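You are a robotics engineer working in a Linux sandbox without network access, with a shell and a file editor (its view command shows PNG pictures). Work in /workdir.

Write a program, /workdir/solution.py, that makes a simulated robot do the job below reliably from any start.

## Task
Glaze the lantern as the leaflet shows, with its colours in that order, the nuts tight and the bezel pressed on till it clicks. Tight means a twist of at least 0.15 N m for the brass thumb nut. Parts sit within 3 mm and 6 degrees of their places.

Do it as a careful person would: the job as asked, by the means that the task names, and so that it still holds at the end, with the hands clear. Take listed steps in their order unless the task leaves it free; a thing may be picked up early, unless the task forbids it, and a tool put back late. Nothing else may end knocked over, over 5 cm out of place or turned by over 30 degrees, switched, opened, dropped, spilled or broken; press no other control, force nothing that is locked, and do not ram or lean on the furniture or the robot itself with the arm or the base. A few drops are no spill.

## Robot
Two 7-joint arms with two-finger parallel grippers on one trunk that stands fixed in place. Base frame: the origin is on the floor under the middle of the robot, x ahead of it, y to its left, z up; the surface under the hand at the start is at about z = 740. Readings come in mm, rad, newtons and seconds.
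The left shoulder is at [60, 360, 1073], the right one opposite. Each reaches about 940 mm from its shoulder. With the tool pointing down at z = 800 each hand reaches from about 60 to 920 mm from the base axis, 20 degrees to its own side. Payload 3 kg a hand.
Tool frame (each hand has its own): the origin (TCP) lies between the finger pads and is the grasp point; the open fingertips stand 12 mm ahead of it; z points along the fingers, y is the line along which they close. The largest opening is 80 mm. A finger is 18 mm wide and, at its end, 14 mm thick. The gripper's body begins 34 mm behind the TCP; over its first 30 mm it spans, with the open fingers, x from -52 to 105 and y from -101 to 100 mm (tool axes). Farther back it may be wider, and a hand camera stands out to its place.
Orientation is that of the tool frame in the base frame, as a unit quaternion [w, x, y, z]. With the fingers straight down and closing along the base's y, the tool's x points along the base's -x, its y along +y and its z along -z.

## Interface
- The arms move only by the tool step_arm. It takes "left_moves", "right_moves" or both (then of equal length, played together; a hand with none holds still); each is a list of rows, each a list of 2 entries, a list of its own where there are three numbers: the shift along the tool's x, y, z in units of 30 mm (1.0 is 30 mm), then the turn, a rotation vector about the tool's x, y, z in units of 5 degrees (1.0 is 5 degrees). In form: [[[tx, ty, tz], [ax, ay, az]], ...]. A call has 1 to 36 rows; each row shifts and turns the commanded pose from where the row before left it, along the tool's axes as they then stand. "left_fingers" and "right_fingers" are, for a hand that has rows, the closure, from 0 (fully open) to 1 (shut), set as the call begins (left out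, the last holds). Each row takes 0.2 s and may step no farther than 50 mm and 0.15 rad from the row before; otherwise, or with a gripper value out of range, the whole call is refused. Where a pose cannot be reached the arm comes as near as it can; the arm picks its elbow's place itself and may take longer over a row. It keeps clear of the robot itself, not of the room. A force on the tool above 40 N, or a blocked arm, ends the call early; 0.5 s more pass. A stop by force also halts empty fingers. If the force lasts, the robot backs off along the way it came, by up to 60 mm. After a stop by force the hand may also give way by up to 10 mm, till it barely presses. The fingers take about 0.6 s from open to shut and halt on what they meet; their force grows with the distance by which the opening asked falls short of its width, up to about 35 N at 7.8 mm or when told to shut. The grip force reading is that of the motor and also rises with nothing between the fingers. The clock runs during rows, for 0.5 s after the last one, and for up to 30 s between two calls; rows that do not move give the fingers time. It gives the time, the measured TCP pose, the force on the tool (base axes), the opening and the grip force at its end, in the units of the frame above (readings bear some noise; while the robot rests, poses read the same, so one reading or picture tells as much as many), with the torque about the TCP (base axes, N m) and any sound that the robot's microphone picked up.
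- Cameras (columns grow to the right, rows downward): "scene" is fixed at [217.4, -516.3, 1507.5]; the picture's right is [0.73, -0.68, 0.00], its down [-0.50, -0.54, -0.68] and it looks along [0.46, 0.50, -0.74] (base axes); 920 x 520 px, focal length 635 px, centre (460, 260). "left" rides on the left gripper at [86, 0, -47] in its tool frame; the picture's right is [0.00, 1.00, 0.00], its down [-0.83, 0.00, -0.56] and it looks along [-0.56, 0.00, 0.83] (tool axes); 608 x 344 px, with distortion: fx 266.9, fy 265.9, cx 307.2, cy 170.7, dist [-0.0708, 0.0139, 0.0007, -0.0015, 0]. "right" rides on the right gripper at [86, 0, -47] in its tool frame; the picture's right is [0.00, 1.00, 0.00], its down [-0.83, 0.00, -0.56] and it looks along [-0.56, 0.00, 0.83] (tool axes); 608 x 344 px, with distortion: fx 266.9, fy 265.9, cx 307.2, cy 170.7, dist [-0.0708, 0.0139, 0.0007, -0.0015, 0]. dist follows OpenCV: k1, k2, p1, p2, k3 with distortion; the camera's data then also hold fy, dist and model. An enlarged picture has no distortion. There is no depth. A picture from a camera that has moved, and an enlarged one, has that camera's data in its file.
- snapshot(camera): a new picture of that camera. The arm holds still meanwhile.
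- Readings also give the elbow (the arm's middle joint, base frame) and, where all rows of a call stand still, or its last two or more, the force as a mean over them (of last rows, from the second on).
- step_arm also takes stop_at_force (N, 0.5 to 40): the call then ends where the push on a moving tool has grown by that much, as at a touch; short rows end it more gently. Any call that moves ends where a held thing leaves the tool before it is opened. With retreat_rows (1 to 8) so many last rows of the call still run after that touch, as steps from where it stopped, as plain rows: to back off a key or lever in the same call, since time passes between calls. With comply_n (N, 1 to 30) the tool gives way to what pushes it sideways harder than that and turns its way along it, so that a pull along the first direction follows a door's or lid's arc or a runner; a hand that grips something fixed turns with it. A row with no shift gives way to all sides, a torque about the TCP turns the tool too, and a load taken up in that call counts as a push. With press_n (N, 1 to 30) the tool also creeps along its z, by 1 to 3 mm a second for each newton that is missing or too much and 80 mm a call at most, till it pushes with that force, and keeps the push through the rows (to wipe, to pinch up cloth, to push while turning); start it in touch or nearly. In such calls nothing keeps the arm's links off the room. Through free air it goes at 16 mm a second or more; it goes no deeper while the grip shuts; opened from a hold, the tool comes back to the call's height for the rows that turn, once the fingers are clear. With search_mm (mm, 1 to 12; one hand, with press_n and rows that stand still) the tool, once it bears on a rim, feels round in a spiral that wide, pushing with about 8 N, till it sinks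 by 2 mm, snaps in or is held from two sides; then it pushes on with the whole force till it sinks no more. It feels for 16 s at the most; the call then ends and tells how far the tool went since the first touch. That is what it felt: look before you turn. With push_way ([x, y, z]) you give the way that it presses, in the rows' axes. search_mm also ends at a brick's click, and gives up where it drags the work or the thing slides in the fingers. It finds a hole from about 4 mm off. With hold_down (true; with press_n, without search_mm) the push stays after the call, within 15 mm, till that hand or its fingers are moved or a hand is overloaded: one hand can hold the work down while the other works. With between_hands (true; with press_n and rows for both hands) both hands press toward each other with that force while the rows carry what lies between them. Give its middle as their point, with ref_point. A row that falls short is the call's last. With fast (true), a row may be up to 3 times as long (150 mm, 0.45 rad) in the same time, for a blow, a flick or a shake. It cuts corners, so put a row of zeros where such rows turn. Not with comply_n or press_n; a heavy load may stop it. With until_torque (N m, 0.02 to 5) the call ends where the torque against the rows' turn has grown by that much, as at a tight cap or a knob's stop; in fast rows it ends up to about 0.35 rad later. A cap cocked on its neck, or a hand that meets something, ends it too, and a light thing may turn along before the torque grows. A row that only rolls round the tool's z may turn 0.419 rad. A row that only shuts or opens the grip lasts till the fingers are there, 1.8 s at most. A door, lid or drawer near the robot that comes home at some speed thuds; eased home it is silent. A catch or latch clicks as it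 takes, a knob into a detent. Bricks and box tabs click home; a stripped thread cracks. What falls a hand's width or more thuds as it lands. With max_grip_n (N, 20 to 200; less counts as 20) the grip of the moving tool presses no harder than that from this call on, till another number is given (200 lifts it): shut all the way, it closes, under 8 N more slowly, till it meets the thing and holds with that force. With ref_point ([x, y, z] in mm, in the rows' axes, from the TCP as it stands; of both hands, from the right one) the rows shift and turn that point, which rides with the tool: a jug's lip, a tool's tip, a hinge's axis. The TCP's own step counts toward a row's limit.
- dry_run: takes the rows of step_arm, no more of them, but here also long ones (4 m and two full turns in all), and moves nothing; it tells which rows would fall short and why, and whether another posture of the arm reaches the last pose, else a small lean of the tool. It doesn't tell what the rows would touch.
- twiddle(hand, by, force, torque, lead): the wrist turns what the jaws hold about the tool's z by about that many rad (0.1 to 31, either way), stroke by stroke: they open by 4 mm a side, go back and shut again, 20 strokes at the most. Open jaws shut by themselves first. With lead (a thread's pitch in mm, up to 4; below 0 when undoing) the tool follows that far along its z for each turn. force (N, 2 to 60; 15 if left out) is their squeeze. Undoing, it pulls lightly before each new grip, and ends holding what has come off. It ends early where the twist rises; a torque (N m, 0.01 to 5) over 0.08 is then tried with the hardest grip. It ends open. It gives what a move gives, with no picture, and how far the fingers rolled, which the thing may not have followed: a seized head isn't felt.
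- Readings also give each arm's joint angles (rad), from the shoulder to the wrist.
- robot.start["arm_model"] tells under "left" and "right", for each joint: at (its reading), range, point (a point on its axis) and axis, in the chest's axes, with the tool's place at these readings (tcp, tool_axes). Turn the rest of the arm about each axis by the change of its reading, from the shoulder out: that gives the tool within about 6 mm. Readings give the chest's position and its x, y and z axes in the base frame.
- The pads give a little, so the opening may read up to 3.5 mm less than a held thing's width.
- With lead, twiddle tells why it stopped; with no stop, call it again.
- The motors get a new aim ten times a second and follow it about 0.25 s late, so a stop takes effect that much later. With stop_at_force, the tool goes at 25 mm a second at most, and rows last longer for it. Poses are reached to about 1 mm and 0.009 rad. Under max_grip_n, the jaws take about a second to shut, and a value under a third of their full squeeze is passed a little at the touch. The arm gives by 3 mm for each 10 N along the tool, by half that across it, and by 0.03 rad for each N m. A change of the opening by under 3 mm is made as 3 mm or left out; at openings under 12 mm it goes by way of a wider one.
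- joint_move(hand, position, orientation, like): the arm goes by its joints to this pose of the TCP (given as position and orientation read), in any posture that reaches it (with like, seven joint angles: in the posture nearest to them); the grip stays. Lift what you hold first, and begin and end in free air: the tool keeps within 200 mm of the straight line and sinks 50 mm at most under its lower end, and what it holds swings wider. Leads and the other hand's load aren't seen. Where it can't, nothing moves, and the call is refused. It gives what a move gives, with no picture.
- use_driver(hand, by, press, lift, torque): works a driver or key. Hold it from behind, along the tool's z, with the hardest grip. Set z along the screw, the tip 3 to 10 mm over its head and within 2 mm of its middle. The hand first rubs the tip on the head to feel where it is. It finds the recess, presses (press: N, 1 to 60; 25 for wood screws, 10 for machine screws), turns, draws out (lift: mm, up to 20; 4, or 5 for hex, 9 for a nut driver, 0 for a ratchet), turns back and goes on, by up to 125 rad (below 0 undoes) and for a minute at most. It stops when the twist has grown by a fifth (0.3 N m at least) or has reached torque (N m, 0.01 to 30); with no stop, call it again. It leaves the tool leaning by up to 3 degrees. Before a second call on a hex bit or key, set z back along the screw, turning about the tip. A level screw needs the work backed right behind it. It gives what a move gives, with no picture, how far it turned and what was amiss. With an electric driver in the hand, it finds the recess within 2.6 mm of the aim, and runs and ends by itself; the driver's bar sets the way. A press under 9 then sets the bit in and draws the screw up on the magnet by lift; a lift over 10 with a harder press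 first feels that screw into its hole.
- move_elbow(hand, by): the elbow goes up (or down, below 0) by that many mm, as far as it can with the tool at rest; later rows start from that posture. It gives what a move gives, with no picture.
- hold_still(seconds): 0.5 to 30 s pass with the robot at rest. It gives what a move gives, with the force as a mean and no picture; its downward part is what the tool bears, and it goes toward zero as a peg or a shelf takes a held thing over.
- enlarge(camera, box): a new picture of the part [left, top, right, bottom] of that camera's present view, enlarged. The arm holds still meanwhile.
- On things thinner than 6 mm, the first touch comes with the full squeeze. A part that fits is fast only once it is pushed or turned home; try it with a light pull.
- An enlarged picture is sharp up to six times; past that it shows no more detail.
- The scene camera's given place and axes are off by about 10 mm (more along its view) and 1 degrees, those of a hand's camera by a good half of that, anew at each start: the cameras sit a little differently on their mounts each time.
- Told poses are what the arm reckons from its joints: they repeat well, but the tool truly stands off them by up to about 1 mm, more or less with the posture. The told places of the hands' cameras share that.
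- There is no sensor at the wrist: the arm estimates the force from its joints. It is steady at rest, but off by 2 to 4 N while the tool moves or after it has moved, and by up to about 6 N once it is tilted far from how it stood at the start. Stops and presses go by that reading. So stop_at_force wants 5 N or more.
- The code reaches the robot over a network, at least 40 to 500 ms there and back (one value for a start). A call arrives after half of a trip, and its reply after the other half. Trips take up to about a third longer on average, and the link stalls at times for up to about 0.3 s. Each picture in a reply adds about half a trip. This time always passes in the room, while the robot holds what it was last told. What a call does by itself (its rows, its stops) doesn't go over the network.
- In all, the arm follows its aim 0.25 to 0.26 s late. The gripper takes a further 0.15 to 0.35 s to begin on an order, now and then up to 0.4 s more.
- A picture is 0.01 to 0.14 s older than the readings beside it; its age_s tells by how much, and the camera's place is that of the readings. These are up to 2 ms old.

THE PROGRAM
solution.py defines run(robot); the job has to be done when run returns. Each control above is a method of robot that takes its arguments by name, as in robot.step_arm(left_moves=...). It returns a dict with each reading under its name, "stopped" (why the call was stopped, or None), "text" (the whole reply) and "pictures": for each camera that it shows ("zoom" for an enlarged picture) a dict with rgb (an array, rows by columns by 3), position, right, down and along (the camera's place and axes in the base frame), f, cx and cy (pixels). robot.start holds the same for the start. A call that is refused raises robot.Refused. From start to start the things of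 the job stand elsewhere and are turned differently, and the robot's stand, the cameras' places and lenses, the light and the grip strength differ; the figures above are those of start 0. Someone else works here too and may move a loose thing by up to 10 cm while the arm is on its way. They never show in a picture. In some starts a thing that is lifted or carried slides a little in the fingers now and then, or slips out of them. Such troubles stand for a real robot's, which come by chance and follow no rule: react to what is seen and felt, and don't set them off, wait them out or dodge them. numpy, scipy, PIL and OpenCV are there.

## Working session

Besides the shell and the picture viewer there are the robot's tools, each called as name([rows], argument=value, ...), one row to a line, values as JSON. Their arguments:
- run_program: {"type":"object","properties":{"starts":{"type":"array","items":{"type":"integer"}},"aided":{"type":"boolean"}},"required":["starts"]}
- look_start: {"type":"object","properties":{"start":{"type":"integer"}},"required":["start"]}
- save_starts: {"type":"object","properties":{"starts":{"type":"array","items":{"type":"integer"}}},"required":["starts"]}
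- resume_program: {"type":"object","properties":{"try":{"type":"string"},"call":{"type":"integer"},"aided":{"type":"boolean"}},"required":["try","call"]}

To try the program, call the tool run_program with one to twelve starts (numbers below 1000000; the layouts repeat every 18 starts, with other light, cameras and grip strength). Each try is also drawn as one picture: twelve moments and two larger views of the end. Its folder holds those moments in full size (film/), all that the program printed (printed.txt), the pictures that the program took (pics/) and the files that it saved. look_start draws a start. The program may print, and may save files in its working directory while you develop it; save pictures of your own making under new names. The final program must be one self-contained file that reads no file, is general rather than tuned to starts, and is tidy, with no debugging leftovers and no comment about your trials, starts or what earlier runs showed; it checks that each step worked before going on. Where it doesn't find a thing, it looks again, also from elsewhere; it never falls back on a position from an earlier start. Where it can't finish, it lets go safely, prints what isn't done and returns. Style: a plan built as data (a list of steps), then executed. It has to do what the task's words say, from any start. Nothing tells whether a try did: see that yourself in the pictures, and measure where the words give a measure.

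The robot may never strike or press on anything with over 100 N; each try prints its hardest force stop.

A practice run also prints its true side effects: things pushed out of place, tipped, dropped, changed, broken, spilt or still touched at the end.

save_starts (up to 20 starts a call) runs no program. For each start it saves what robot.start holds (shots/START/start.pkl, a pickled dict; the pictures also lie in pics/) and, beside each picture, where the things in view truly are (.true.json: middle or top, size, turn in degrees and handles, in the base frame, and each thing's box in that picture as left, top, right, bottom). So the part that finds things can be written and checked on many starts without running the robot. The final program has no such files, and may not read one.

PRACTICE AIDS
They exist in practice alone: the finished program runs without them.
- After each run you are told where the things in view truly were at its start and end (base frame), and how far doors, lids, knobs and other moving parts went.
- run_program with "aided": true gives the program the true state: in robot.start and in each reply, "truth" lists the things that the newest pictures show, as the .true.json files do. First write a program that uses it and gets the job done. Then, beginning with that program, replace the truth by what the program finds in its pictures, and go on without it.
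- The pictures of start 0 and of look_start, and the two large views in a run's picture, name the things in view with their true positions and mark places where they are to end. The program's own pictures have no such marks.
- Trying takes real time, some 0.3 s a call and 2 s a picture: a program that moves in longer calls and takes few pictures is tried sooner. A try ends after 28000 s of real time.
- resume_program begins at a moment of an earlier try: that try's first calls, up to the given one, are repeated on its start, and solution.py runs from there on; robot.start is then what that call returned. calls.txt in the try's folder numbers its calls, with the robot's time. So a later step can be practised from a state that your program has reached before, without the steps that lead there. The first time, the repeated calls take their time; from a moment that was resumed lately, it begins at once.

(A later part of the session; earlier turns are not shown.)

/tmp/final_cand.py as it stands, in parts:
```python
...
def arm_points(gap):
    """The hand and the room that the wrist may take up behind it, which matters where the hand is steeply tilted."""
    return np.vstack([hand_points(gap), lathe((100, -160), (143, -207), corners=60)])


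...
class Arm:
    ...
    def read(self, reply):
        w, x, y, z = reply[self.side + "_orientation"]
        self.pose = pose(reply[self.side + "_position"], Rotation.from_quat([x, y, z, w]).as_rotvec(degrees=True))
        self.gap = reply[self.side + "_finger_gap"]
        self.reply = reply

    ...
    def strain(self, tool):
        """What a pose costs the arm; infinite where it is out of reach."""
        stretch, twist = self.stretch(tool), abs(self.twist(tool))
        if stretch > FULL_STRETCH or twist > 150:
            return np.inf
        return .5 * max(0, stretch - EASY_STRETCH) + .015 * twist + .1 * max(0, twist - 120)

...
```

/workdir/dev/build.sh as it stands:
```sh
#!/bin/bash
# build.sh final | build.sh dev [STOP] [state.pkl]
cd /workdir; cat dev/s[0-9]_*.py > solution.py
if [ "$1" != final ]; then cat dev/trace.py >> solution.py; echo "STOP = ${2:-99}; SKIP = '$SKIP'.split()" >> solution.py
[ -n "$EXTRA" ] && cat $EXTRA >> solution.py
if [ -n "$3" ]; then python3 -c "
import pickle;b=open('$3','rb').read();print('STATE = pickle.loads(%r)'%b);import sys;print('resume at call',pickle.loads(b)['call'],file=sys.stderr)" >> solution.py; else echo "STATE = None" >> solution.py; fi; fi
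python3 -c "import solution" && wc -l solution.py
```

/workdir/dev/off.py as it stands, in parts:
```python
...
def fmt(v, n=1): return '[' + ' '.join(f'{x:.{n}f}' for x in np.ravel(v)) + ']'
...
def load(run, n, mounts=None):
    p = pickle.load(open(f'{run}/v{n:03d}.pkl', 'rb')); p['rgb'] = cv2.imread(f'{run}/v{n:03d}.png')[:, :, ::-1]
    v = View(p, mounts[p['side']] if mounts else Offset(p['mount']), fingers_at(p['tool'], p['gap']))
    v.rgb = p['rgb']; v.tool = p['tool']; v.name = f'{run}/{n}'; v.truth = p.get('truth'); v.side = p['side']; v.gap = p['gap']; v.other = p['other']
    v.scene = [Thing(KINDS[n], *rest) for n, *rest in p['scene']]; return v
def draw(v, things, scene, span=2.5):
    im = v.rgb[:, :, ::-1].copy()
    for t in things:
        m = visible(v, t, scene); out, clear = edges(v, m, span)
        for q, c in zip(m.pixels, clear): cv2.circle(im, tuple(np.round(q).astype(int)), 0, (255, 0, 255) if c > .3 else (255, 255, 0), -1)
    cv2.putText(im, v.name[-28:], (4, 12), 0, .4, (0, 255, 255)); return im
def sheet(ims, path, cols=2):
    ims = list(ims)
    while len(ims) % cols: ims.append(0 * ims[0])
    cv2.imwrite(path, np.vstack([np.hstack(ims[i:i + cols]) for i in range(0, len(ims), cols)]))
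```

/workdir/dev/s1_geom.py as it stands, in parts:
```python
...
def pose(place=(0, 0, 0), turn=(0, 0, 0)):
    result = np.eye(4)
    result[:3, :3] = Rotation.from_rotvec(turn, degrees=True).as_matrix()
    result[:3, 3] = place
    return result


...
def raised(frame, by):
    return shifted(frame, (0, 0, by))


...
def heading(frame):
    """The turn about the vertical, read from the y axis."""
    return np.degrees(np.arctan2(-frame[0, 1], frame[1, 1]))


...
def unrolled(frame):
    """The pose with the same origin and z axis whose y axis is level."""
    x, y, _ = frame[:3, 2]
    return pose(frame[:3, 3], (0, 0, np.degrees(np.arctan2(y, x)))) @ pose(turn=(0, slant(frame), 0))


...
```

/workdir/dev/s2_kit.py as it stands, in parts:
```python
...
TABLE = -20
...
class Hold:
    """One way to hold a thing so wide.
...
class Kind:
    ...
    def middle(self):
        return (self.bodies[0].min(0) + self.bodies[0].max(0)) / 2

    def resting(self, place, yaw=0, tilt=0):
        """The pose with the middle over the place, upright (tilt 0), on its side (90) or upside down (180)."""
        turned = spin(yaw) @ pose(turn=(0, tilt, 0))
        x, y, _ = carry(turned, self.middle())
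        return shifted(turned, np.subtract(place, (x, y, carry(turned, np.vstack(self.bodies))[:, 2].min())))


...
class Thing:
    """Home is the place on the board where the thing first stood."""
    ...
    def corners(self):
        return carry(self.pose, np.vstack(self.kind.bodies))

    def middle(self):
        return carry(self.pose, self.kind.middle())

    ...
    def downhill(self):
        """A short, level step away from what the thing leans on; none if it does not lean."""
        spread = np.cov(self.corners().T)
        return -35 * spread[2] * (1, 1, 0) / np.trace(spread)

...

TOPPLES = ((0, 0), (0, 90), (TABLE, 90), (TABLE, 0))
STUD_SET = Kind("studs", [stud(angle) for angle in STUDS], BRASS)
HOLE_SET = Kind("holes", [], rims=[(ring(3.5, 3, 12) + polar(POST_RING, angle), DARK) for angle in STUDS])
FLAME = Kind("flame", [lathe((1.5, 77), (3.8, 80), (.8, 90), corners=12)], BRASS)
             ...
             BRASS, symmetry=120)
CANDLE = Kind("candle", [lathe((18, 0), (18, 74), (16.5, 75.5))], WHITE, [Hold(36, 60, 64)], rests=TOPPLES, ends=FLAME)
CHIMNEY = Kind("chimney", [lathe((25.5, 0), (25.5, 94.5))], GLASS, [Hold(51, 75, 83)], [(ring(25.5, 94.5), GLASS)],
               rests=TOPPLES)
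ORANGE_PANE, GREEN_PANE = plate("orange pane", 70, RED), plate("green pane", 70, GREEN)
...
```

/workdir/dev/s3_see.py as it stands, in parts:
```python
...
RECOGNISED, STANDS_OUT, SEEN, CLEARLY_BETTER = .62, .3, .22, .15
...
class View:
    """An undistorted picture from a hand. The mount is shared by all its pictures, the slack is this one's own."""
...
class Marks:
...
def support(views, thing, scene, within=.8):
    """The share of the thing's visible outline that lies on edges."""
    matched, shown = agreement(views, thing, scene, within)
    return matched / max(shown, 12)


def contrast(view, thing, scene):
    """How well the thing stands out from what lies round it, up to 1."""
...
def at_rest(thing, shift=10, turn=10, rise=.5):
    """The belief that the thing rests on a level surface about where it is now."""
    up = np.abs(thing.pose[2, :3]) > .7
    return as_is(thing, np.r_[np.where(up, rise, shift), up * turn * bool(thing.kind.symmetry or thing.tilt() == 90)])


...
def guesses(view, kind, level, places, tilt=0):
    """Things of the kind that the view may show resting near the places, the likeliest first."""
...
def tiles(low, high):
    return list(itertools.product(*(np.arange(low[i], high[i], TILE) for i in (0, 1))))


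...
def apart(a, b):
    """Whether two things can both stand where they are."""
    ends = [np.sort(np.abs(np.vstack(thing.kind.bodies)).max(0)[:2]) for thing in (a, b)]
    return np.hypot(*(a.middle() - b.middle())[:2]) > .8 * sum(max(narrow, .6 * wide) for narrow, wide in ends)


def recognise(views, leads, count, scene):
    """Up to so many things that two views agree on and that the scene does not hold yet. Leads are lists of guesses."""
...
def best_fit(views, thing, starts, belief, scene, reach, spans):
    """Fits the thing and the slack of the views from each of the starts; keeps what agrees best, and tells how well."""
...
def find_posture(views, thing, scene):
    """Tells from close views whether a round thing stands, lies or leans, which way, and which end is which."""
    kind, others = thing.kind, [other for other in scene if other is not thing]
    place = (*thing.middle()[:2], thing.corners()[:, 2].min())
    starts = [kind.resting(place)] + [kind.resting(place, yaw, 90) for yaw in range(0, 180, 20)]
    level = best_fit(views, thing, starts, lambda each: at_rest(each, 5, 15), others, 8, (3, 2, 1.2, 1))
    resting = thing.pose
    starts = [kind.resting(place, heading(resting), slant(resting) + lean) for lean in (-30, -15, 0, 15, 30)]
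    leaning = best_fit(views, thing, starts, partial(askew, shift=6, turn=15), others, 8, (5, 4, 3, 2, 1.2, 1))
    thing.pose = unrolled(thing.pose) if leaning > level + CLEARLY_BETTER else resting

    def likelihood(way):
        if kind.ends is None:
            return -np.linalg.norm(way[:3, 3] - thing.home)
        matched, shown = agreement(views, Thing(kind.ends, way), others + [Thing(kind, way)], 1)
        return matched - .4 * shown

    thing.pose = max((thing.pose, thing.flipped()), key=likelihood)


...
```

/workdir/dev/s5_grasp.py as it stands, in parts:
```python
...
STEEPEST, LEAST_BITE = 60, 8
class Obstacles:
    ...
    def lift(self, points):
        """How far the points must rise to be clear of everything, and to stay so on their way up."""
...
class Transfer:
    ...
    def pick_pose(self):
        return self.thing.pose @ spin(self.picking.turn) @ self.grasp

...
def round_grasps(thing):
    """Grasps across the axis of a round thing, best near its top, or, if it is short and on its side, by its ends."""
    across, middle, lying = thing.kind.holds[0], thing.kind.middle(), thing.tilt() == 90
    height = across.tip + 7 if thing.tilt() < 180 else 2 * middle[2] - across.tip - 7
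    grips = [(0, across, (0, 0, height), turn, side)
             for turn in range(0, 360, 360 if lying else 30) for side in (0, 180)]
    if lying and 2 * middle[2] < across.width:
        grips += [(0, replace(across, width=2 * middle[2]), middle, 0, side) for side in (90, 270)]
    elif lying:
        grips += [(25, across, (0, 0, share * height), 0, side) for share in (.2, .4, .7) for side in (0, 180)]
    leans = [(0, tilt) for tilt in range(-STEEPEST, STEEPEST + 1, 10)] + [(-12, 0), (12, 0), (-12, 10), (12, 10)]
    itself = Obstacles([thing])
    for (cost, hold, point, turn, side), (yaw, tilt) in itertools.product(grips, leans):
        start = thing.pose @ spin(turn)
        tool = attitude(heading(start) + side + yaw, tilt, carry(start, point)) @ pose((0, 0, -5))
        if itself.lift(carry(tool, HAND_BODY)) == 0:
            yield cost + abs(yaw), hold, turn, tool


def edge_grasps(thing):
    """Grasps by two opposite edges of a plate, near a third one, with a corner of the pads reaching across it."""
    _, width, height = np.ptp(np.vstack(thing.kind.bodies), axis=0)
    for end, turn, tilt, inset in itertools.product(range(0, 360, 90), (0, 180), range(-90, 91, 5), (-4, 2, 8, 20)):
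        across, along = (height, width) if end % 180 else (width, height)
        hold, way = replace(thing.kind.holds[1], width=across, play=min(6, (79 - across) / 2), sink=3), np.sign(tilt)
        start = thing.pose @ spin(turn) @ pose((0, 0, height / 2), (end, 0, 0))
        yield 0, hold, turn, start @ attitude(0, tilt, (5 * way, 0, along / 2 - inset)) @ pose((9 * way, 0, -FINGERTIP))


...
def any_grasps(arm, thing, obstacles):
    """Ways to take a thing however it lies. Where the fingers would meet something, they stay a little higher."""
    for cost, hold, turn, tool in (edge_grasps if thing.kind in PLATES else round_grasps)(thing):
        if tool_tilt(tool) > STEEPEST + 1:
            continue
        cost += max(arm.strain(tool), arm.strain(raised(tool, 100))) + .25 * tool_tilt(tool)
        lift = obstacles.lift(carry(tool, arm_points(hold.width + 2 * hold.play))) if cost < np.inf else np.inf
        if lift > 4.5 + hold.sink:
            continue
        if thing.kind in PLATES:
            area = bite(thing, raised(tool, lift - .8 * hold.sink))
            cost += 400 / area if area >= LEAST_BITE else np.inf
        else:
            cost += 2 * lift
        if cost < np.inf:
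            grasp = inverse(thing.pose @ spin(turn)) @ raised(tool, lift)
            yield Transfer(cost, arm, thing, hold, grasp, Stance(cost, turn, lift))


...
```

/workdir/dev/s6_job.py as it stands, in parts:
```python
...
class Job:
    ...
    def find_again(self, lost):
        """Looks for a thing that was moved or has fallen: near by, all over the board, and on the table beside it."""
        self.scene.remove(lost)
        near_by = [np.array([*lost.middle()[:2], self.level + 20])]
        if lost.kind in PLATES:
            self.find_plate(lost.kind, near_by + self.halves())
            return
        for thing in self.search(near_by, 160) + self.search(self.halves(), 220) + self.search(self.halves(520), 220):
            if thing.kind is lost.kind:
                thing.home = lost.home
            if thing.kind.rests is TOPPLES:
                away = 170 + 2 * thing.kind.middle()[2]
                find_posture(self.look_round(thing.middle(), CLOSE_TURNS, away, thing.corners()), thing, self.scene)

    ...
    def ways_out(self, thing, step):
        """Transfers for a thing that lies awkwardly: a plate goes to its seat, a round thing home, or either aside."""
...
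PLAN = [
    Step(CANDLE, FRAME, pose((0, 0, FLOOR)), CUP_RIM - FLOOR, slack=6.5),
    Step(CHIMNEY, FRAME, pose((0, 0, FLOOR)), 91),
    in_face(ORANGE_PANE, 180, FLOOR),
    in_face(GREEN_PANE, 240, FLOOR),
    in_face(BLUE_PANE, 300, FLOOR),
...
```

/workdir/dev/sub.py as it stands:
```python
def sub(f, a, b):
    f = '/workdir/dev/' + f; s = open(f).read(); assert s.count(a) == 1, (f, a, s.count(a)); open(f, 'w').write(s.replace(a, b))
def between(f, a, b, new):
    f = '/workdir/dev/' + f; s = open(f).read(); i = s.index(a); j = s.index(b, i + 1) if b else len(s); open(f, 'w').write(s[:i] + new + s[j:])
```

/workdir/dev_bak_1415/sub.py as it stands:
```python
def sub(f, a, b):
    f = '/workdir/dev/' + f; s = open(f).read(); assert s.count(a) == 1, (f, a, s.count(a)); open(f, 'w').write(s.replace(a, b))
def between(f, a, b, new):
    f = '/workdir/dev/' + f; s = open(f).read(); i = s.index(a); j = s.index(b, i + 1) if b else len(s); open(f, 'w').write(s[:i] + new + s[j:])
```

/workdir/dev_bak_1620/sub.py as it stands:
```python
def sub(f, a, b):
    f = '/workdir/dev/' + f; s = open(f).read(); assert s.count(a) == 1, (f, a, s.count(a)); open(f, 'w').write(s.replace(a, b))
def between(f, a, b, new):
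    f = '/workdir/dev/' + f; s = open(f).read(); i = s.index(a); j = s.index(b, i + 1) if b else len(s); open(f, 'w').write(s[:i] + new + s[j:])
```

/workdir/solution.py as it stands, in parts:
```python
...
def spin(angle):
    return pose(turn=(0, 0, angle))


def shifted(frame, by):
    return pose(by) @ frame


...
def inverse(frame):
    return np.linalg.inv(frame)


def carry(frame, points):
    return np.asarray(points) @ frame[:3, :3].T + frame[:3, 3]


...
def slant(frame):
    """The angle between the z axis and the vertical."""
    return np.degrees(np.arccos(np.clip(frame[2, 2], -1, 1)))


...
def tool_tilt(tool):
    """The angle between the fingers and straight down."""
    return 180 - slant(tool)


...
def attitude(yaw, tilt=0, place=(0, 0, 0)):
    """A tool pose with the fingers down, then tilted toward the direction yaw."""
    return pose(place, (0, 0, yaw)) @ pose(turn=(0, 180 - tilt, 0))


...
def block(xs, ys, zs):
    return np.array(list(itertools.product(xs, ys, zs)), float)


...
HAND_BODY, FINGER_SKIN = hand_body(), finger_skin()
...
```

```bash
cd /workdir; for s in 1022 0 1 4 7; do echo "--- $s"; grep -v "^ *[0-9]*    \.[mg] . [0-9]* ok\|   sup\|elbow" runs/035_start$s/log.txt | tail -n +13 | cut -c1-230 | head -42; done
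```

```text
--- 1022
 111    .F l 5 ok [750.5 248.6 832.1] y-60 e [0.5 -0.3 -0.1] 0.1 F [0 0 3] Tz 0.09 Tt 0.09 gap 53.6 j [0.1 0.7 0.0] 
 114  pick d [0.0 -0.4 0.1 0.0 -0.0 0.0] true-est [-0.3 1.5 0.2]
 120  hover v20 sup 0.44 d [-0.4 -1.7 1.3 -0.6 -0.4 0.1] base d [0.8 -1.2 0.7 -0.0] at [771.2 -51.8 759.3 0.1] true-est [-0.7 0.9 -0.1] tilt 1
 125    .F l 7 ok [773.1 -51.4 846.7] y-30 e [0.6 -0.1 4.1] 0.3 F [-2 2 8] Tz 0.34 Tt 0.33 gap 35.0 j [0.6 1.1 -0.1] 
 128  check v22 sup 0.58 d [0.1 0.4 0.5 0.0 0.0 0.0] base d [-0.4 0.3 -0.5 -0.1] at [770.8 -51.5 758.8 -0.1] true-est [-0.5 1.5 0.3]
 138 END wall 455
--- 0
 108    .F l 5 ok [749.0 200.7 833.3] y-60 e [0.6 0.4 0.2] 0.2 F [-2 -2 -2] Tz 0.32 Tt 0.21 gap 53.5 j [0.0 0.7 0.2] 
 111  pick d [0.6 -1.2 -1.0 -0.0 0.0 -0.0] true-est [0.7 1.3 0.0]
 117  DROP candle
 120  LOOK 
 133  found [] wall 432
 133  found [] wall 438
 133  found candle wall 442 [-26 368]-0/1.00/0.72
 156  POSTURE candle [22, 23, 24] tilt 90 yaw 12 at [11.4 374.1 -1.1] [0.03 0.70 0.69 0.06 0.02 0.01 0.01 0.00 0.02 0.05 0.13 0.64 0.66 0.70 0.21] ends [30 52 3 68] true-est [1.3 0.3 0.2] tilt 90
 156  RESCUE 20s None
 184 END wall 537
--- 1
 106    .F l 5 ok [840.9 179.7 848.4] y-60 e [0.2 -0.8 -0.5] 0.1 F [0 0 -1] Tz 0.02 Tt 0.09 gap 68.6 j [0.1 1.0 0.2] 
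 110  pick d [0.2 -0.5 0.5 -0.0 0.0 -0.0] true-est [0.6 0.7 -1.3]
 117  DROP chimney
 120  LOOK 
 135  found [] wall 444
 135  found [] wall 450
 135  found chimney wall 454 [6 414]-0/1.00/0.34
 157  POSTURE chimney [22, 23, 24] tilt 90 yaw 165 at [-39.1 426.3 6.4] [0.06 0.29 0.11 0.07 0.03 0.05 0.05 0.08 0.09 0.50 0.08 0.52 0.51 0.51 0.10] ends [] true-est [0.5 0.3 0.0] tilt 90
 157    dry l True 
 157  RESCUE 7s False
 157 == 0 turn chimney left cost 24 w51 tilt 90 -> 0 hand y-15 t30 -> y-120 t-60 to [72 279] call 63
 169    .F l 5 ok [694.0 336.2 770.2] y-16 e [-0.8 -0.7 0.3] 0.4 F [-1 0 1] Tz 0.16 Tt 0.26 gap 68.8 j [-0.3 0.8 0.3] 
 172  pick d [0.3 -0.3 -0.0 0.0 -0.0 0.0] true-est [0.4 0.0 0.4] tilt 90
 182    .F l 9 ok [838.3 175.7 845.5] y-120 e [-0.4 0.1 0.3] 0.3 F [1 0 1] Tz 0.23 Tt 0.20 gap 50.2 j [0.5 1.2 -0.1] 
 185  LOOK 
 196  found chimney wall 581 [71 279]-0/0.87/0.52
 209  POSTURE chimney [29, 30, 31] tilt 0 yaw -0 at [70.6 279.3 48.3] [0.56 0.04 0.05 0.08 0.06 0.05 0.04 0.05 0.05 0.04 0.03 0.55 0.56 0.54 0.07] ends [] true-est [0.7 0.4 -0.9]
 209 == 0 chimney -0 left cost 7 w51 tilt 25 drop 0.0 stroke 0 from [71 279] call 86 wall 608
 221    .F l 5 ok [840.4 180.0 849.3] y-60 e [0.5 -0.1 0.7] 0.2 F [-1 1 0] Tz -0.02 Tt 0.08 gap 69.0 j [-0.2 1.0 0.5] 
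 224  pick d [0.4 -0.7 0.0 0.0 0.0 0.0] true-est [0.4 1.1 -1.0]
 231  hover v34 sup 0.43 d [-1.0 -0.5 0.1 0.2 -0.0 0.1] base d [-0.8 -1.0 -0.1 -0.0] at [768.9 -100.7 759.5 0.3] true-est [1.1 0.7 -0.8] tilt 1
 238    .F l 23 ok [770.0 -99.8 862.8] y-60 e [0.7 0.1 3.1] 0.3 F [-2 0 6] Tz 0.12 Tt 0.26 gap 50.2 j [0.3 1.1 0.4] 
 241  check v36 sup 0.60 d [0.7 0.7 1.7 -0.0 0.0 0.0] base d [0.5 -0.0 0.4 -0.1] at [769.5 -100.7 759.9 0.2] true-est [1.1 -0.0 -1.5]
 250 END wall 703
--- 4
 107    .F l 5 ok [749.6 199.9 833.5] y-60 e [0.4 0.8 0.6] 0.2 F [1 -2 2] Tz 0.12 Tt 0.05 gap 54.0 j [0.1 0.7 0.1] 
 110  pick d [-0.0 -1.1 -0.2 -0.0 0.0 -0.0] true-est [-0.1 2.5 0.2]
 114    .m l 5 NO [688.6 200.7 851.3] y-57 e [10.7 0.8 17.1] 5.9 F [2 4 4] Tz 0.03 Tt -0.30 gap 34.9 j [-0.1 0.6 0.4] row 5 (left hand): the force on the tool passed its limit at 48 N (the readings
 116    .g l 1 NO [696.3 207.5 858.4] y-56 e [7.7 6.8 7.1] 1.3 F [22 10 12] Tz -0.16 Tt -0.32 gap 76.9 j [-0.1 0.6 0.4] 
 117    .g l 1 NO [696.0 205.6 858.6] y-56 e [7.4 4.9 7.3] 1.2 F [20 8 13] Tz -0.06 Tt -0.11 gap 77.1 j [-0.1 0.6 0.4] 
 118    .g l 1 NO [695.8 205.0 858.9] y-55 e [7.2 4.3 7.6] 1.4 F [20 7 13] Tz -0.02 Tt -0.06 gap 77.3 j [-0.1 0.6 0.4] 
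 118  DROP candle
 119    .g l 1 NO [695.7 204.5 859.0] y-55 e [7.1 3.8 7.7] 1.4 F [19 6 13] Tz -0.01 Tt -0.03 gap 77.3 j [-0.1 0.6 0.4] 
 120  LOOK 
 137  found candle wall 460 [-50 298]-0/0.99/0.90
 151  POSTURE candle [22, 23, 24] tilt 0 yaw 0 at [-50.0 297.9 38.0] [0.88 0.10 0.12 0.08 0.09 0.02 0.08 0.08 0.04 0.03 0.87 0.87 0.88 0.88 0.15] ends [50 87 0 0] true-est [-0.4 1.8 0.4]
 151 == 0 candle -0 left cost 12 w36 tilt 30 drop 2.2 stroke 0 from [-50 298] call 67 wall 487
 162    .F l 5 ok [720.0 198.0 832.9] y-60 e [0.4 0.0 0.1] 0.3 F [-1 -1 1] Tz 0.05 Tt -0.07 gap 54.0 j [-0.1 0.7 0.3] 
 165  pick d [0.1 -0.8 0.1 -0.0 0.0 -0.0] true-est [-0.5 2.6 0.3]
 172  hover v27 sup 0.71 d [0.3 -0.7 0.4 0.2 -0.7 0.1] base d [-0.2 -1.6 -0.3 -0.2] at [770.2 -102.2 759.0 0.0] true-est [-0.2 2.4 0.3]
 175    .F l 6 ok [770.4 -100.8 849.0] y-60 e [0.2 -0.1 -0.8] 0.2 F [0 -0 1] Tz 0.00 Tt -0.01 gap 34.9 j [0.5 1.1 0.1] 
 178  check v29 sup 0.57 d [-0.5 0.3 1.0 -0.0 -0.0 -0.0] base d [-0.1 0.0 -0.0 0.2] at [770.1 -102.2 759.0 0.2] true-est [-0.2 2.6 -0.0]
 187 END wall 564
--- 7
 115    .F l 5 ok [841.2 179.1 848.3] y-60 e [0.1 -0.3 0.2] 0.2 F [0 0 -0] Tz 0.12 Tt 0.11 gap 69.6 j [0.1 1.0 0.2] 
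 118  pick d [0.2 -1.7 -0.8 0.0 0.0 0.0] true-est [0.2 1.8 -0.5]
 124  DROP chimney
 126  LOOK 
 139  found [] wall 419
 139  found [] wall 424
 139  found [] wall 428
 139  found [] wall 428
 158  found [] wall 458
 158  found [] wall 463
 158  found [] wall 468
 158  found [] wall 468
 193  found [] wall 526
 193  found [] wall 553
 193  found [] wall 577
 193  found [] wall 580
 246  found [] wall 662
 246  found [] wall 683
 246  found [] wall 704
 246  found [] wall 709
 299  found [] wall 775
 299  found [] wall 792
 299  found [] wall 807
 299  found [] wall 810
 348  found [] wall 878
 348  found [] wall 903
 348  found [] wall 928
 348  found [] wall 934
 402  found [] wall 1010
 402  found [] wall 1033
 402  found [] wall 1056
 402  found [] wall 1060
 455  found [] wall 1130
 455  found [] wall 1151
 455  found [] wall 1175
 455  found [] wall 1183
 489 END wall 1213
```

```bash
cd /workdir; cat > /tmp/t7.py <<'EOF'
exec(open('/workdir/dev/off.py').read())
run='/workdir/runs/035_start7'
vs=[load(run,n) for n in range(19,24)]
scene=vs[0].scene; board=scene[1]; level=scene[0].pose[2,3]
site=np.array([*board.pose[:2,3]+(66,255),level+20])
places=[(x,y) for x,y in tiles(site-160,site+160) if x<board.pose[0,3]+150]
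ims=[]
for h,t in ((0,90),(10,90),(20,90),(0,65),(0,45)):
    t0=time.time()
    leads=[guesses(v,CHIMNEY,level+h,places,t) for v in vs[1:3]]
    f=recognise(vs[:3],leads,1,scene)
    print(h,t,[len(l) for l in leads],[ (fmt(x.middle()-board.pose[:3,3]),round(heading(x.pose)),[round(contrast(v,x,scene),2) for v in vs[:3]],round(support(vs[:3],x,scene),2)) for x in f+[l[0] for l in leads if l]],f'{time.time()-t0:.0f}s')
sheet([draw(v,f,scene) for v in vs[:4]],'/tmp/a.png')
EOF
python3 /tmp/t7.py
```

```text
0 90 [36, 42] [('[83.9 177.6 25.5]', 96, [np.float32(0.49), np.float32(0.91), np.float32(0.38)], np.float64(0.16)), ('[76.0 146.8 25.5]', 96, [np.float32(0.08), np.float32(0.09), np.float32(0.86)], np.float64(0.09))] 5s
10 90 [35, 41] [('[75.9 189.3 35.5]', 96, [np.float32(0.9), np.float32(0.8), np.float32(0.61)], np.float64(0.27)), ('[72.2 186.8 35.5]', 96, [np.float32(0.73), np.float32(0.71), np.float32(0.88)], np.float64(0.12))] 5s
20 90 [36, 40] [('[69.3 195.6 45.5]', 96, [np.float32(0.97), np.float32(0.99), np.float32(0.94)], np.float64(0.4)), ('[69.9 195.5 45.5]', 96, [np.float32(0.96), np.float32(0.98), np.float32(0.93)], np.float64(0.33))] 4s
0 65 [36, 38] [('[72.3 180.7 43.1]', 108, [np.float32(0.59), np.float32(0.74), np.float32(0.28)], np.float64(0.16)), ('[74.6 169.7 43.1]', 96, [np.float32(0.38), np.float32(0.33), np.float32(0.75)], np.float64(0.07))] 4s
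0 45 [34, 39] [('[68.5 172.8 51.4]', 144, [np.float32(0.53), np.float32(0.58), np.float32(0.4)], np.float64(0.06)), ('[73.0 172.2 51.4]', 108, [np.float32(0.32), np.float32(0.28), np.float32(0.59)], np.float64(0.06))] 5s
```

View /tmp/a.png

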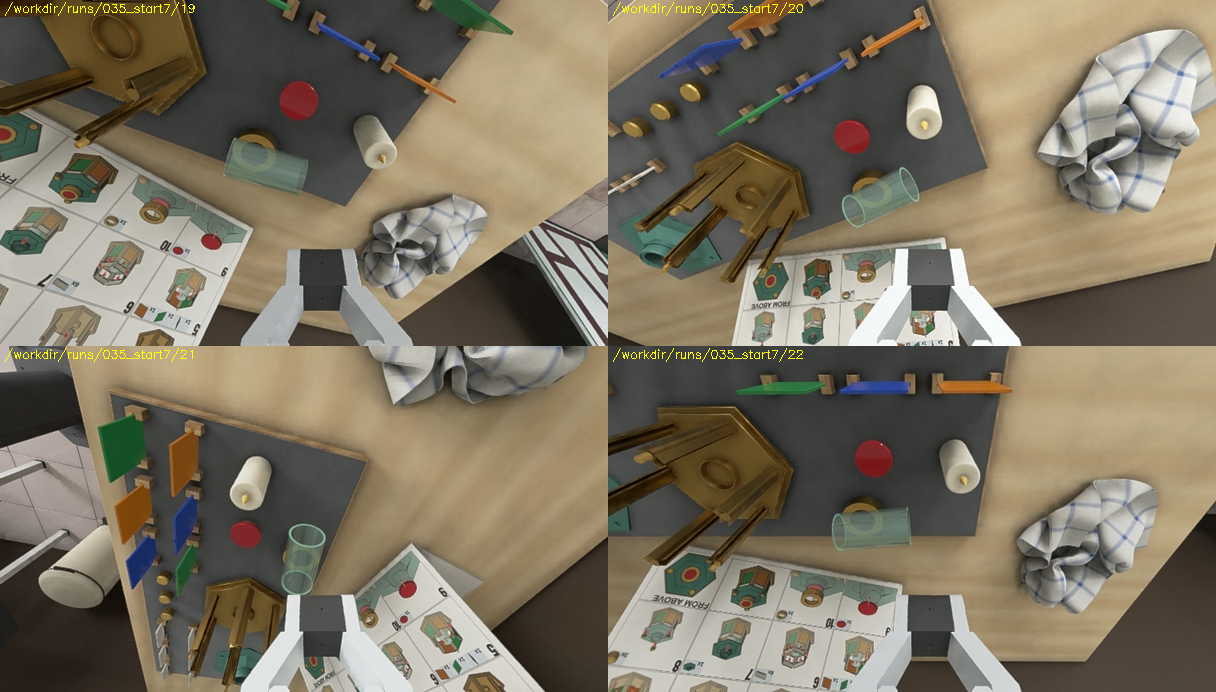

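```bash
cd /workdir; cat > /tmp/ed2.py <<'EOF'
exec(open('/workdir/dev/sub.py').read())
sub('s2_kit.py', 'TOPPLES = ((0, 0), (0, 90), (TABLE, 90), (TABLE, 0))\n', 'TOPPLES = ((0, 0), (0, 90), (TABLE, 90), (TABLE, 0))\nSPRAWLS = ((0, 0), (0, 90), (TABLE, 90), (15, 90))\n')
sub('s2_kit.py', '[Hold(36, 60, 64)], rests=TOPPLES', '[Hold(36, 60, 64)], rests=SPRAWLS')
sub('s2_kit.py', '''GLASS)],
               rests=TOPPLES)''', '''GLASS)],
               rests=SPRAWLS)''')
sub('s6_job.py', 'if thing.kind.rests is TOPPLES:', 'if thing.kind.rests in (TOPPLES, SPRAWLS):')
sub('s3_see.py', '''    """Whether two things can both stand where they are."""
''', '''    """Whether two things can both be where they are: side by side, or the first one toppled onto the second."""
    if a.tilt() and a.kind is not b.kind and a.corners()[:, 2].min() > b.corners()[:, 2].max() - 10:
        return True
''')
sub('s3_see.py', '''    resting = thing.pose
    starts = [kind.resting(place, heading(resting), slant(resting) + lean) for lean in (-30, -15, 0, 15, 30)]
''', '''    resting = thing.pose
    starts = [resting @ pose(kind.middle(), (0, lean, 0)) @ pose(-kind.middle()) for lean in (-30, -15, 0, 15, 30)]
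''')
between('s5_grasp.py', '    leans = [(0, tilt) for tilt in range(-STEEPEST', 'def edge_grasps(thing):', '''    leans = [(0, tilt, 0) for tilt in range(-STEEPEST, STEEPEST + 1, 10)] + [*block((-12, 12), (0, 10), (0,))]
    leans += [*block((0,), (-40, -30, 0, 30, 40), (-22, 22))] if lying else []
    itself = Obstacles([thing])
    for (cost, hold, point, turn, side), (yaw, tilt, roll) in itertools.product(grips, leans):
        start = thing.pose @ spin(turn)
        tool = attitude(heading(start) + side + yaw, tilt, carry(start, point)) @ pose((0, 0, -5))
        tool = start @ spin(roll) @ inverse(start) @ tool
        if itself.lift(carry(tool, HAND_BODY)) == 0:
            yield cost + abs(yaw) + abs(roll), hold, turn + roll, tool


''')
sub('s5_grasp.py', '''        if lift > 4.5 + hold.sink:
''', '''        from_above = thing.kind.rests is SPRAWLS and thing.tilt() == 90 and tool_tilt(tool) < 11
        if lift > (12 if from_above else 4.5 + hold.sink):
''')
EOF
python3 /tmp/ed2.py; dev/build.sh final; awk 'length>120{print FILENAME": "FNR}' solution.py
cat > /tmp/t8.py <<'EOF'
exec(open('/workdir/dev/off.py').read())
import json
class Rob: start=pickle.load(open('/workdir/shots/0/start.pkl','rb')); Refused=KeyError
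def tl(t): return np.degrees(np.arctan2(-t[2, 0], -t[2, 2]))
def plan(scene, thing, step):
    j=Job(Rob); j.scene=scene+[thing]; j.frame,j.board=scene[:2]; t0=time.time()
    for b in itertools.islice(j.ways_out(thing,step),2):
        print('  way',b.arm.side,f'cost {b.cost:.0f} grip z {b.grasp[2,3]:.0f} roll {b.picking.turn} lift {b.picking.lift:.1f} pick y{heading(b.pick_pose()):.0f} t{tl(b.pick_pose()):.0f} -> slant {slant(b.goal):.0f} at',fmt((b.goal-j.frame.pose)[:2,3],0),f't{tl(b.goal@b.grasp):.0f}',f'{time.time()-t0:.0f}s', 'downhill', fmt(thing.downhill()))
    print('  done',f'{time.time()-t0:.0f}s')
def show(t,board): print(t.kind.name,fmt(t.middle()),f'slant {slant(t.pose):.0f} yaw {heading(t.pose):.0f}')
which=sys.argv[1]
if which=='a':
    run='/workdir/runs/035_start7'; vs=[load(run,n) for n in range(19,24)]
    scene=vs[0].scene; board=scene[1]; level=scene[0].pose[2,3]
    site=np.array([*board.pose[:2,3]+(66,255),level+20]); places=[(x,y) for x,y in tiles(site-160,site+160) if x<board.pose[0,3]+150]
    f=recognise(vs[:3],[guesses(v,CHIMNEY,level+15,places,90) for v in vs[1:3]],1,scene); t=f[0]; show(t,board); t.home=board.pose[:3,3]+(72,280,0)
    find_posture(vs[:3],t,scene); show(t,board); plan(scene,t,PLAN[1])
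    run='/workdir/runs/035_start0'; vs=[load(run,n) for n in (22,23,24)]
    scene=[s for s in vs[0].scene if s.kind is not CANDLE]; t=[s for s in vs[0].scene if s.kind is CANDLE][0]
    find_posture(vs,t,scene); show(t,board); plan(scene,t,PLAN[0])
else:
    ref=load('/workdir/runs/035_start1022',19); scene=[s for s in ref.scene if s.kind is not CANDLE]; board=scene[1]; home=[s for s in ref.scene if s.kind is CANDLE][0].home
    def ld(n):
        p=json.load(open(f'/workdir/runs/034_start1022/pics/{n:03d}_zoom.json')); p['rgb']=cv2.imread(f'/workdir/runs/034_start1022/pics/{n:03d}_zoom.png')[:,:,::-1]
        v=View(p,ref.mount,[]); v.rgb=p['rgb']; v.name=str(n); return v
    vs=[ld(n) for n in (61,63,66)]; level=scene[0].pose[2,3]
    site=np.array([750,250,level+20]); places=[(x,y) for x,y in tiles(site-160,site+160) if x<board.pose[0,3]+150]
    for h,tt in CANDLE.rests:
        f=recognise(vs,[guesses(v,CANDLE,level+h,places,tt) for v in vs[1:3]],1,scene)
        if f: break
    t=f[0]; t.home=home; print(h,tt); show(t,board); cl=[ld(n) for n in (69,71,74)]
    find_posture(cl,t,scene); show(t,board); print(support(cl,t,scene)); sheet([draw(v,[t],scene) for v in cl],'/tmp/a.png'); plan(scene,t,PLAN[0])
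    for dy in (0,-150):
      for yaw in (90,270,60):
        sc=[Thing(s.kind,shifted(s.pose,(0,dy-50,0)),s.fitted) for s in scene if s.kind is not CHIMNEY]
        t=Thing(CHIMNEY,CHIMNEY.resting(sc[1].pose[:3,3]+(80,275,0),yaw,90),home=sc[1].pose[:3,3]+(72,280,0)); print(dy,yaw); plan(sc,t,PLAN[1])
EOF
(timeout 200 python3 /tmp/t8.py a > /tmp/a.txt 2>&1 &  timeout 200 python3 /tmp/t8.py b > /tmp/b.txt 2>&1; wait); cat /tmp/a.txt /tmp/b.txt
```

```text
1701 solution.py
chimney [841.2 94.0 800.4] slant 90 yaw 98
chimney [840.3 95.6 800.8] slant 90 yaw -83
  done 11s
candle [781.6 274.3 757.8] slant 90 yaw 12
  done 27s
0 90
candle [711.3 210.6 776.7] slant 90 yaw 32
candle [708.8 213.5 777.5] slant 90 yaw -145
0.10940898706356939
  done 28s
0 90
  way left cost 34 grip z 84 roll 0 lift 0.0 pick y-90 t30 -> slant 0 at [72 280] t-60 1s downhill [-0.0 -0.0 -0.0]
  way left cost 34 grip z 84 roll 0 lift 0.0 pick y-90 t30 -> slant 0 at [72 280] t-60 1s downhill [-0.0 -0.0 -0.0]
  done 1s
0 270
  way left cost 56 grip z 82 roll 22.0 lift 1.4 pick y-90 t0 -> slant 90 at [53 331] t0 15s downhill [0.0 0.0 -0.0]
  way left cost 57 grip z 82 roll 22.0 lift 1.4 pick y-90 t0 -> slant 90 at [-34 249] t0 15s downhill [0.0 0.0 -0.0]
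  done 15s
0 60
  way left cost 56 grip z 82 roll -22.0 lift 1.4 pick y-120 t-0 -> slant 90 at [53 249] t0 15s downhill [-0.0 -0.0 -0.0]
  way left cost 57 grip z 82 roll -22.0 lift 1.4 pick y-120 t-0 -> slant 90 at [-74 249] t0 15s downhill [-0.0 -0.0 -0.0]
  done 15s
-150 90
  way left cost 60 grip z 82 roll -22.0 lift 1.4 pick y-90 t0 -> slant 90 at [-74 249] t0 11s downhill [-0.0 -0.0 -0.0]
  way left cost 60 grip z 82 roll -22.0 lift 1.4 pick y-90 t0 -> slant 90 at [77 290] t0 11s downhill [-0.0 -0.0 -0.0]
  done 11s
-150 270
  way left cost 119 grip z 33 roll 22.0 lift 1.4 pick y-90 t0 -> slant 90 at [37 290] t0 11s downhill [0.0 0.0 -0.0]
  way left cost 121 grip z 16 roll 22.0 lift 1.4 pick y-90 t0 -> slant 90 at [13 331] t0 11s downhill [0.0 0.0 -0.0]
  done 11s
-150 60
  way left cost 101 grip z 57 roll -22.0 lift 1.4 pick y-120 t-0 -> slant 90 at [77 290] t0 11s downhill [-0.0 -0.0 -0.0]
  way left cost 104 grip z 57 roll -22.0 lift 1.4 pick y60 t0 -> slant 90 at [77 290] t0 11s downhill [-0.0 -0.0 -0.0]
  done 11s
```

View /tmp/a.png

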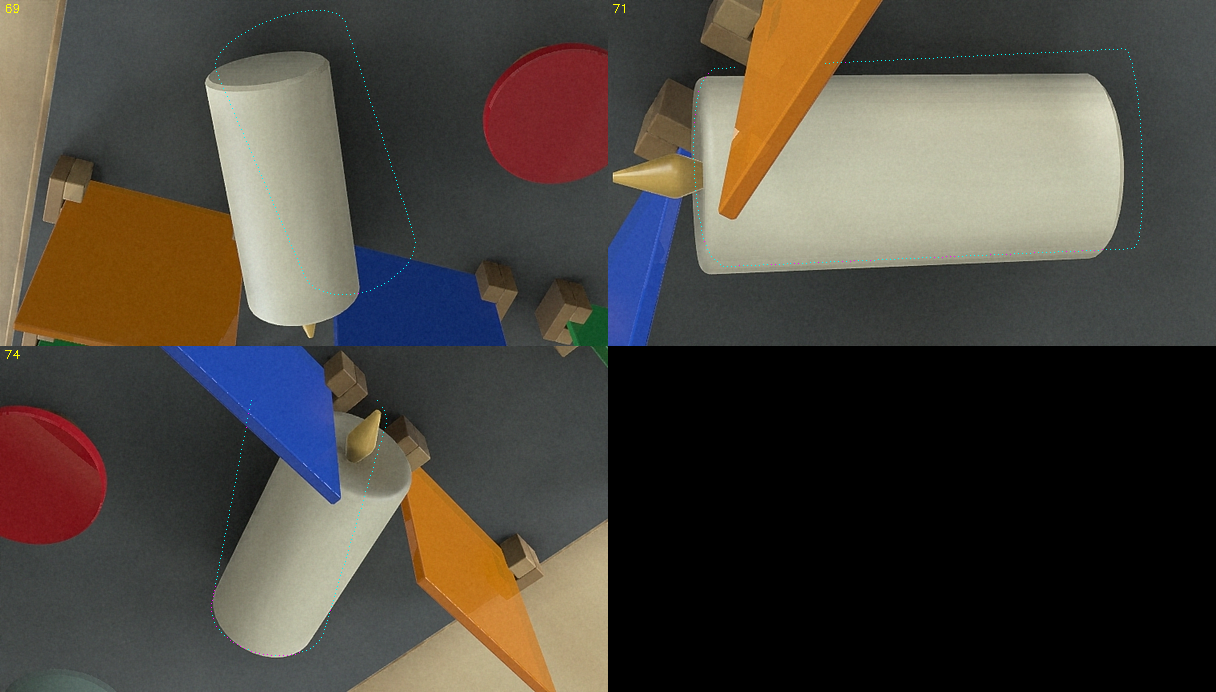

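```bash
cd /workdir; cat > /tmp/ed3.py <<'EOF'
exec(open('/workdir/dev/sub.py').read())
between('s3_see.py', '    place = (*thing.middle()[:2], thing.corners()[:, 2].min())', '    def likelihood(way):', '''    place, middle = (*thing.middle()[:2], thing.corners()[:, 2].min()), kind.middle()
    leans = [thing.pose @ pose(middle, turn) @ pose(-middle) for turn in block((-15, 0, 15), (-22, 0, 22), (0,))]
    rests = [kind.resting(place)] + [kind.resting(place, yaw, 90) for yaw in range(0, 180, 20)]
    leaning = best_fit(views, thing, leans, partial(askew, shift=10, turn=15), others, 16, (8, 6, 4, 3, 2, 1.2, 1))
    aslant = unrolled(thing.pose)
    resting = best_fit(views, thing, rests, lambda each: at_rest(each, 5, 15), others, 8, (3, 2, 1.2, 1))
    if leaning > resting + CLEARLY_BETTER:
        thing.pose = aslant

''')
EOF
python3 /tmp/ed3.py; cat > /tmp/t9.py <<'EOF'
exec(open('/tmp/t8.py').read().split("which=sys.argv")[0])
run='/workdir/runs/035_start0'; vs=[load(run,n) for n in (22,23,24)]
scene=[s for s in vs[0].scene if s.kind is not CANDLE]; t=[s for s in vs[0].scene if s.kind is CANDLE][0]
t0=time.time(); find_posture(vs,t,scene); show(t,0); print(time.time()-t0, t.home, scene[1].pose[:3,3])
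arm=Arm(Rob,'left'); ob=Obstacles(scene)
for cost,hold,turn,tool in round_grasps(t):
    if tool_tilt(tool)<1: print(cost,turn,fmt(tool[:3,3]),round(heading(tool)),arm.strain(tool),round(ob.lift(carry(tool,arm_points(54))),1), [(s.kind.name,round(l,1)) for s in scene if (l:=Obstacles([s]).lift(carry(tool,arm_points(54))))>0])
scene=load('/workdir/runs/035_start7',19).scene; ob=Obstacles(scene)
t=Thing(CHIMNEY,CHIMNEY.resting((838,95,779.3),-83,90),home=scene[1].pose[:3,3]+(72,280,0))
for cost,hold,turn,tool in round_grasps(t):
    if arm.strain(tool)<np.inf: print(cost,turn,fmt(tool[:3,3]),round(heading(tool)),round(tl(tool)),round(arm.strain(tool)),arm.strain(raised(tool,100)), [(s.kind.name,round(l,1)) for s in scene if (l:=Obstacles([s]).lift(carry(tool,arm_points(69))))>0])
EOF
sed -i 's/^    for dy in (0,-150):/    for dy in ():/' /tmp/t8.py
(timeout 200 python3 /tmp/t9.py > /tmp/a.txt 2>&1 &  timeout 200 python3 /tmp/t8.py b > /tmp/b.txt 2>&1; wait); cat /tmp/a.txt /tmp/b.txt
```

```text
candle [781.6 274.3 757.8] slant 90 yaw 12
4.376147747039795 [748.63804992 199.91213441 760.92492763] [770.14981311 -99.77990392 758.86524953]
0 0 [810.2 280.2 762.8] 12 0.9401731413265281 59.3 [('surroundings', np.float64(10.2)), ('chimney', np.float64(59.3))]
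12.0 0.0 [810.2 280.2 762.8] 0 0.7601731413265281 59.3 [('surroundings', np.float64(10.2)), ('chimney', np.float64(59.3))]
12.0 0.0 [810.2 280.2 762.8] 24 1.1201731413265281 59.3 [('surroundings', np.float64(10.2)), ('chimney', np.float64(59.3))]
0 0 [810.2 280.2 762.8] -168 1.7598268586734718 59.3 [('surroundings', np.float64(10.2)), ('chimney', np.float64(59.3))]
12.0 0.0 [810.2 280.2 762.8] 180 2.8720059164966174 59.3 [('surroundings', np.float64(10.2)), ('chimney', np.float64(59.3))]
12.0 0.0 [810.2 280.2 762.8] -156 1.5798268586734718 59.3 [('surroundings', np.float64(10.2)), ('chimney', np.float64(59.3))]
25 0 [757.7 269.4 762.8] 12 0.9600548666933322 10.2 [('surroundings', np.float64(10.2))]
37.0 0.0 [757.7 269.4 762.8] 0 0.7800548666933322 10.2 [('surroundings', np.float64(10.2))]
37.0 0.0 [757.7 269.4 762.8] 24 1.1400548666933326 59.3 [('surroundings', np.float64(10.2)), ('orange pane', np.float64(18.7)), ('chimney', np.float64(59.3))]
25 0 [757.7 269.4 762.8] -168 1.7399451333066682 10.2 [('surroundings', np.float64(10.2))]
37.0 0.0 [757.7 269.4 762.8] 180 2.719579355351116 10.2 [('surroundings', np.float64(10.2))]
37.0 0.0 [757.7 269.4 762.8] -156 1.559945133306668 59.3 [('surroundings', np.float64(10.2)), ('chimney', np.float64(59.3))]
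25 0 [770.8 272.1 762.8] 12 0.9548198332697567 30.8 [('surroundings', np.float64(10.2)), ('chimney', np.float64(30.8))]
37.0 0.0 [770.8 272.1 762.8] 0 0.7748198332697568 10.2 [('surroundings', np.float64(10.2))]
37.0 0.0 [770.8 272.1 762.8] 24 1.1348198332697568 59.3 [('surroundings', np.float64(10.2)), ('orange pane', np.float64(18.7)), ('chimney', np.float64(59.3))]
25 0 [770.8 272.1 762.8] -168 1.7451801667302433 30.8 [('surroundings', np.float64(10.2)), ('chimney', np.float64(30.8))]
37.0 0.0 [770.8 272.1 762.8] 180 2.759714611598528 10.2 [('surroundings', np.float64(10.2))]
37.0 0.0 [770.8 272.1 762.8] -156 1.5651801667302434 59.3 [('surroundings', np.float64(10.2)), ('chimney', np.float64(59.3))]
25 0 [790.5 276.1 762.8] 12 0.9473063029692432 59.3 [('surroundings', np.float64(10.2)), ('chimney', np.float64(59.3))]
37.0 0.0 [790.5 276.1 762.8] 0 0.7673063029692433 26.0 [('surroundings', np.float64(10.2)), ('chimney', np.float64(26.0))]
37.0 0.0 [790.5 276.1 762.8] 24 1.1273063029692432 59.3 [('surroundings', np.float64(10.2)), ('chimney', np.float64(59.3))]
25 0 [790.5 276.1 762.8] -168 1.752693697030757 59.3 [('surroundings', np.float64(10.2)), ('chimney', np.float64(59.3))]
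37.0 0.0 [790.5 276.1 762.8] 180 2.817318343902471 26.0 [('surroundings', np.float64(10.2)), ('chimney', np.float64(26.0))]
37.0 0.0 [790.5 276.1 762.8] -156 1.572693697030757 59.3 [('surroundings', np.float64(10.2)), ('chimney', np.float64(59.3))]
22.0 22.0 [840.4 60.3 809.4] -83 0 0 0.2549782902513976 []
25 0 [834.1 126.5 809.7] -83 10 9 8.262014068581252 [('surroundings', np.float64(4.9))]
25 0 [834.0 127.3 809.5] -83 20 4 2.0230176330014014 [('surroundings', np.float64(2.6))]
25 0 [833.9 128.1 809.1] -83 30 0 0.3199311966238696 []
25 0 [833.8 128.8 808.6] -83 40 0 0.32062693963227556 []
25 0 [833.8 129.4 808.0] -83 50 0 0.3212279140436963 [('surroundings', np.float64(7.5)), ('candle', np.float64(8.3))]
25 0 [833.7 129.9 807.3] -83 60 0 0.32171566990538 [('surroundings', np.float64(26.4)), ('candle', np.float64(21.2))]
37.0 0.0 [834.0 126.4 809.7] -71 10 6 4.721192240503233 []
47.0 22.0 [832.4 125.4 809.4] -83 0 0 0.3166930629818918 []
47.0 22.0 [832.3 127.9 808.8] -83 30 0 0.3192372095399702 []
47.0 22.0 [832.4 128.6 808.4] -83 40 0 0.3200141181793361 [('candle', np.float64(21.4))]
25 0 [836.0 111.0 809.5] -83 20 7 4.77231544983406 [('surroundings', np.float64(8.3))]
37.0 0.0 [836.0 110.2 809.7] -71 10 9 7.808705121353186 [('surroundings', np.float64(4.3))]
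47.0 22.0 [834.4 109.1 809.4] -83 0 0 0.30086128439418414 []
47.0 22.0 [837.4 84.7 809.4] -83 0 0 0.2776146883335565 []
0 90
candle [711.3 210.6 776.7] slant 90 yaw 32
candle [708.8 213.5 777.5] slant 90 yaw -145
0.25010818797815737
  done 20s
```

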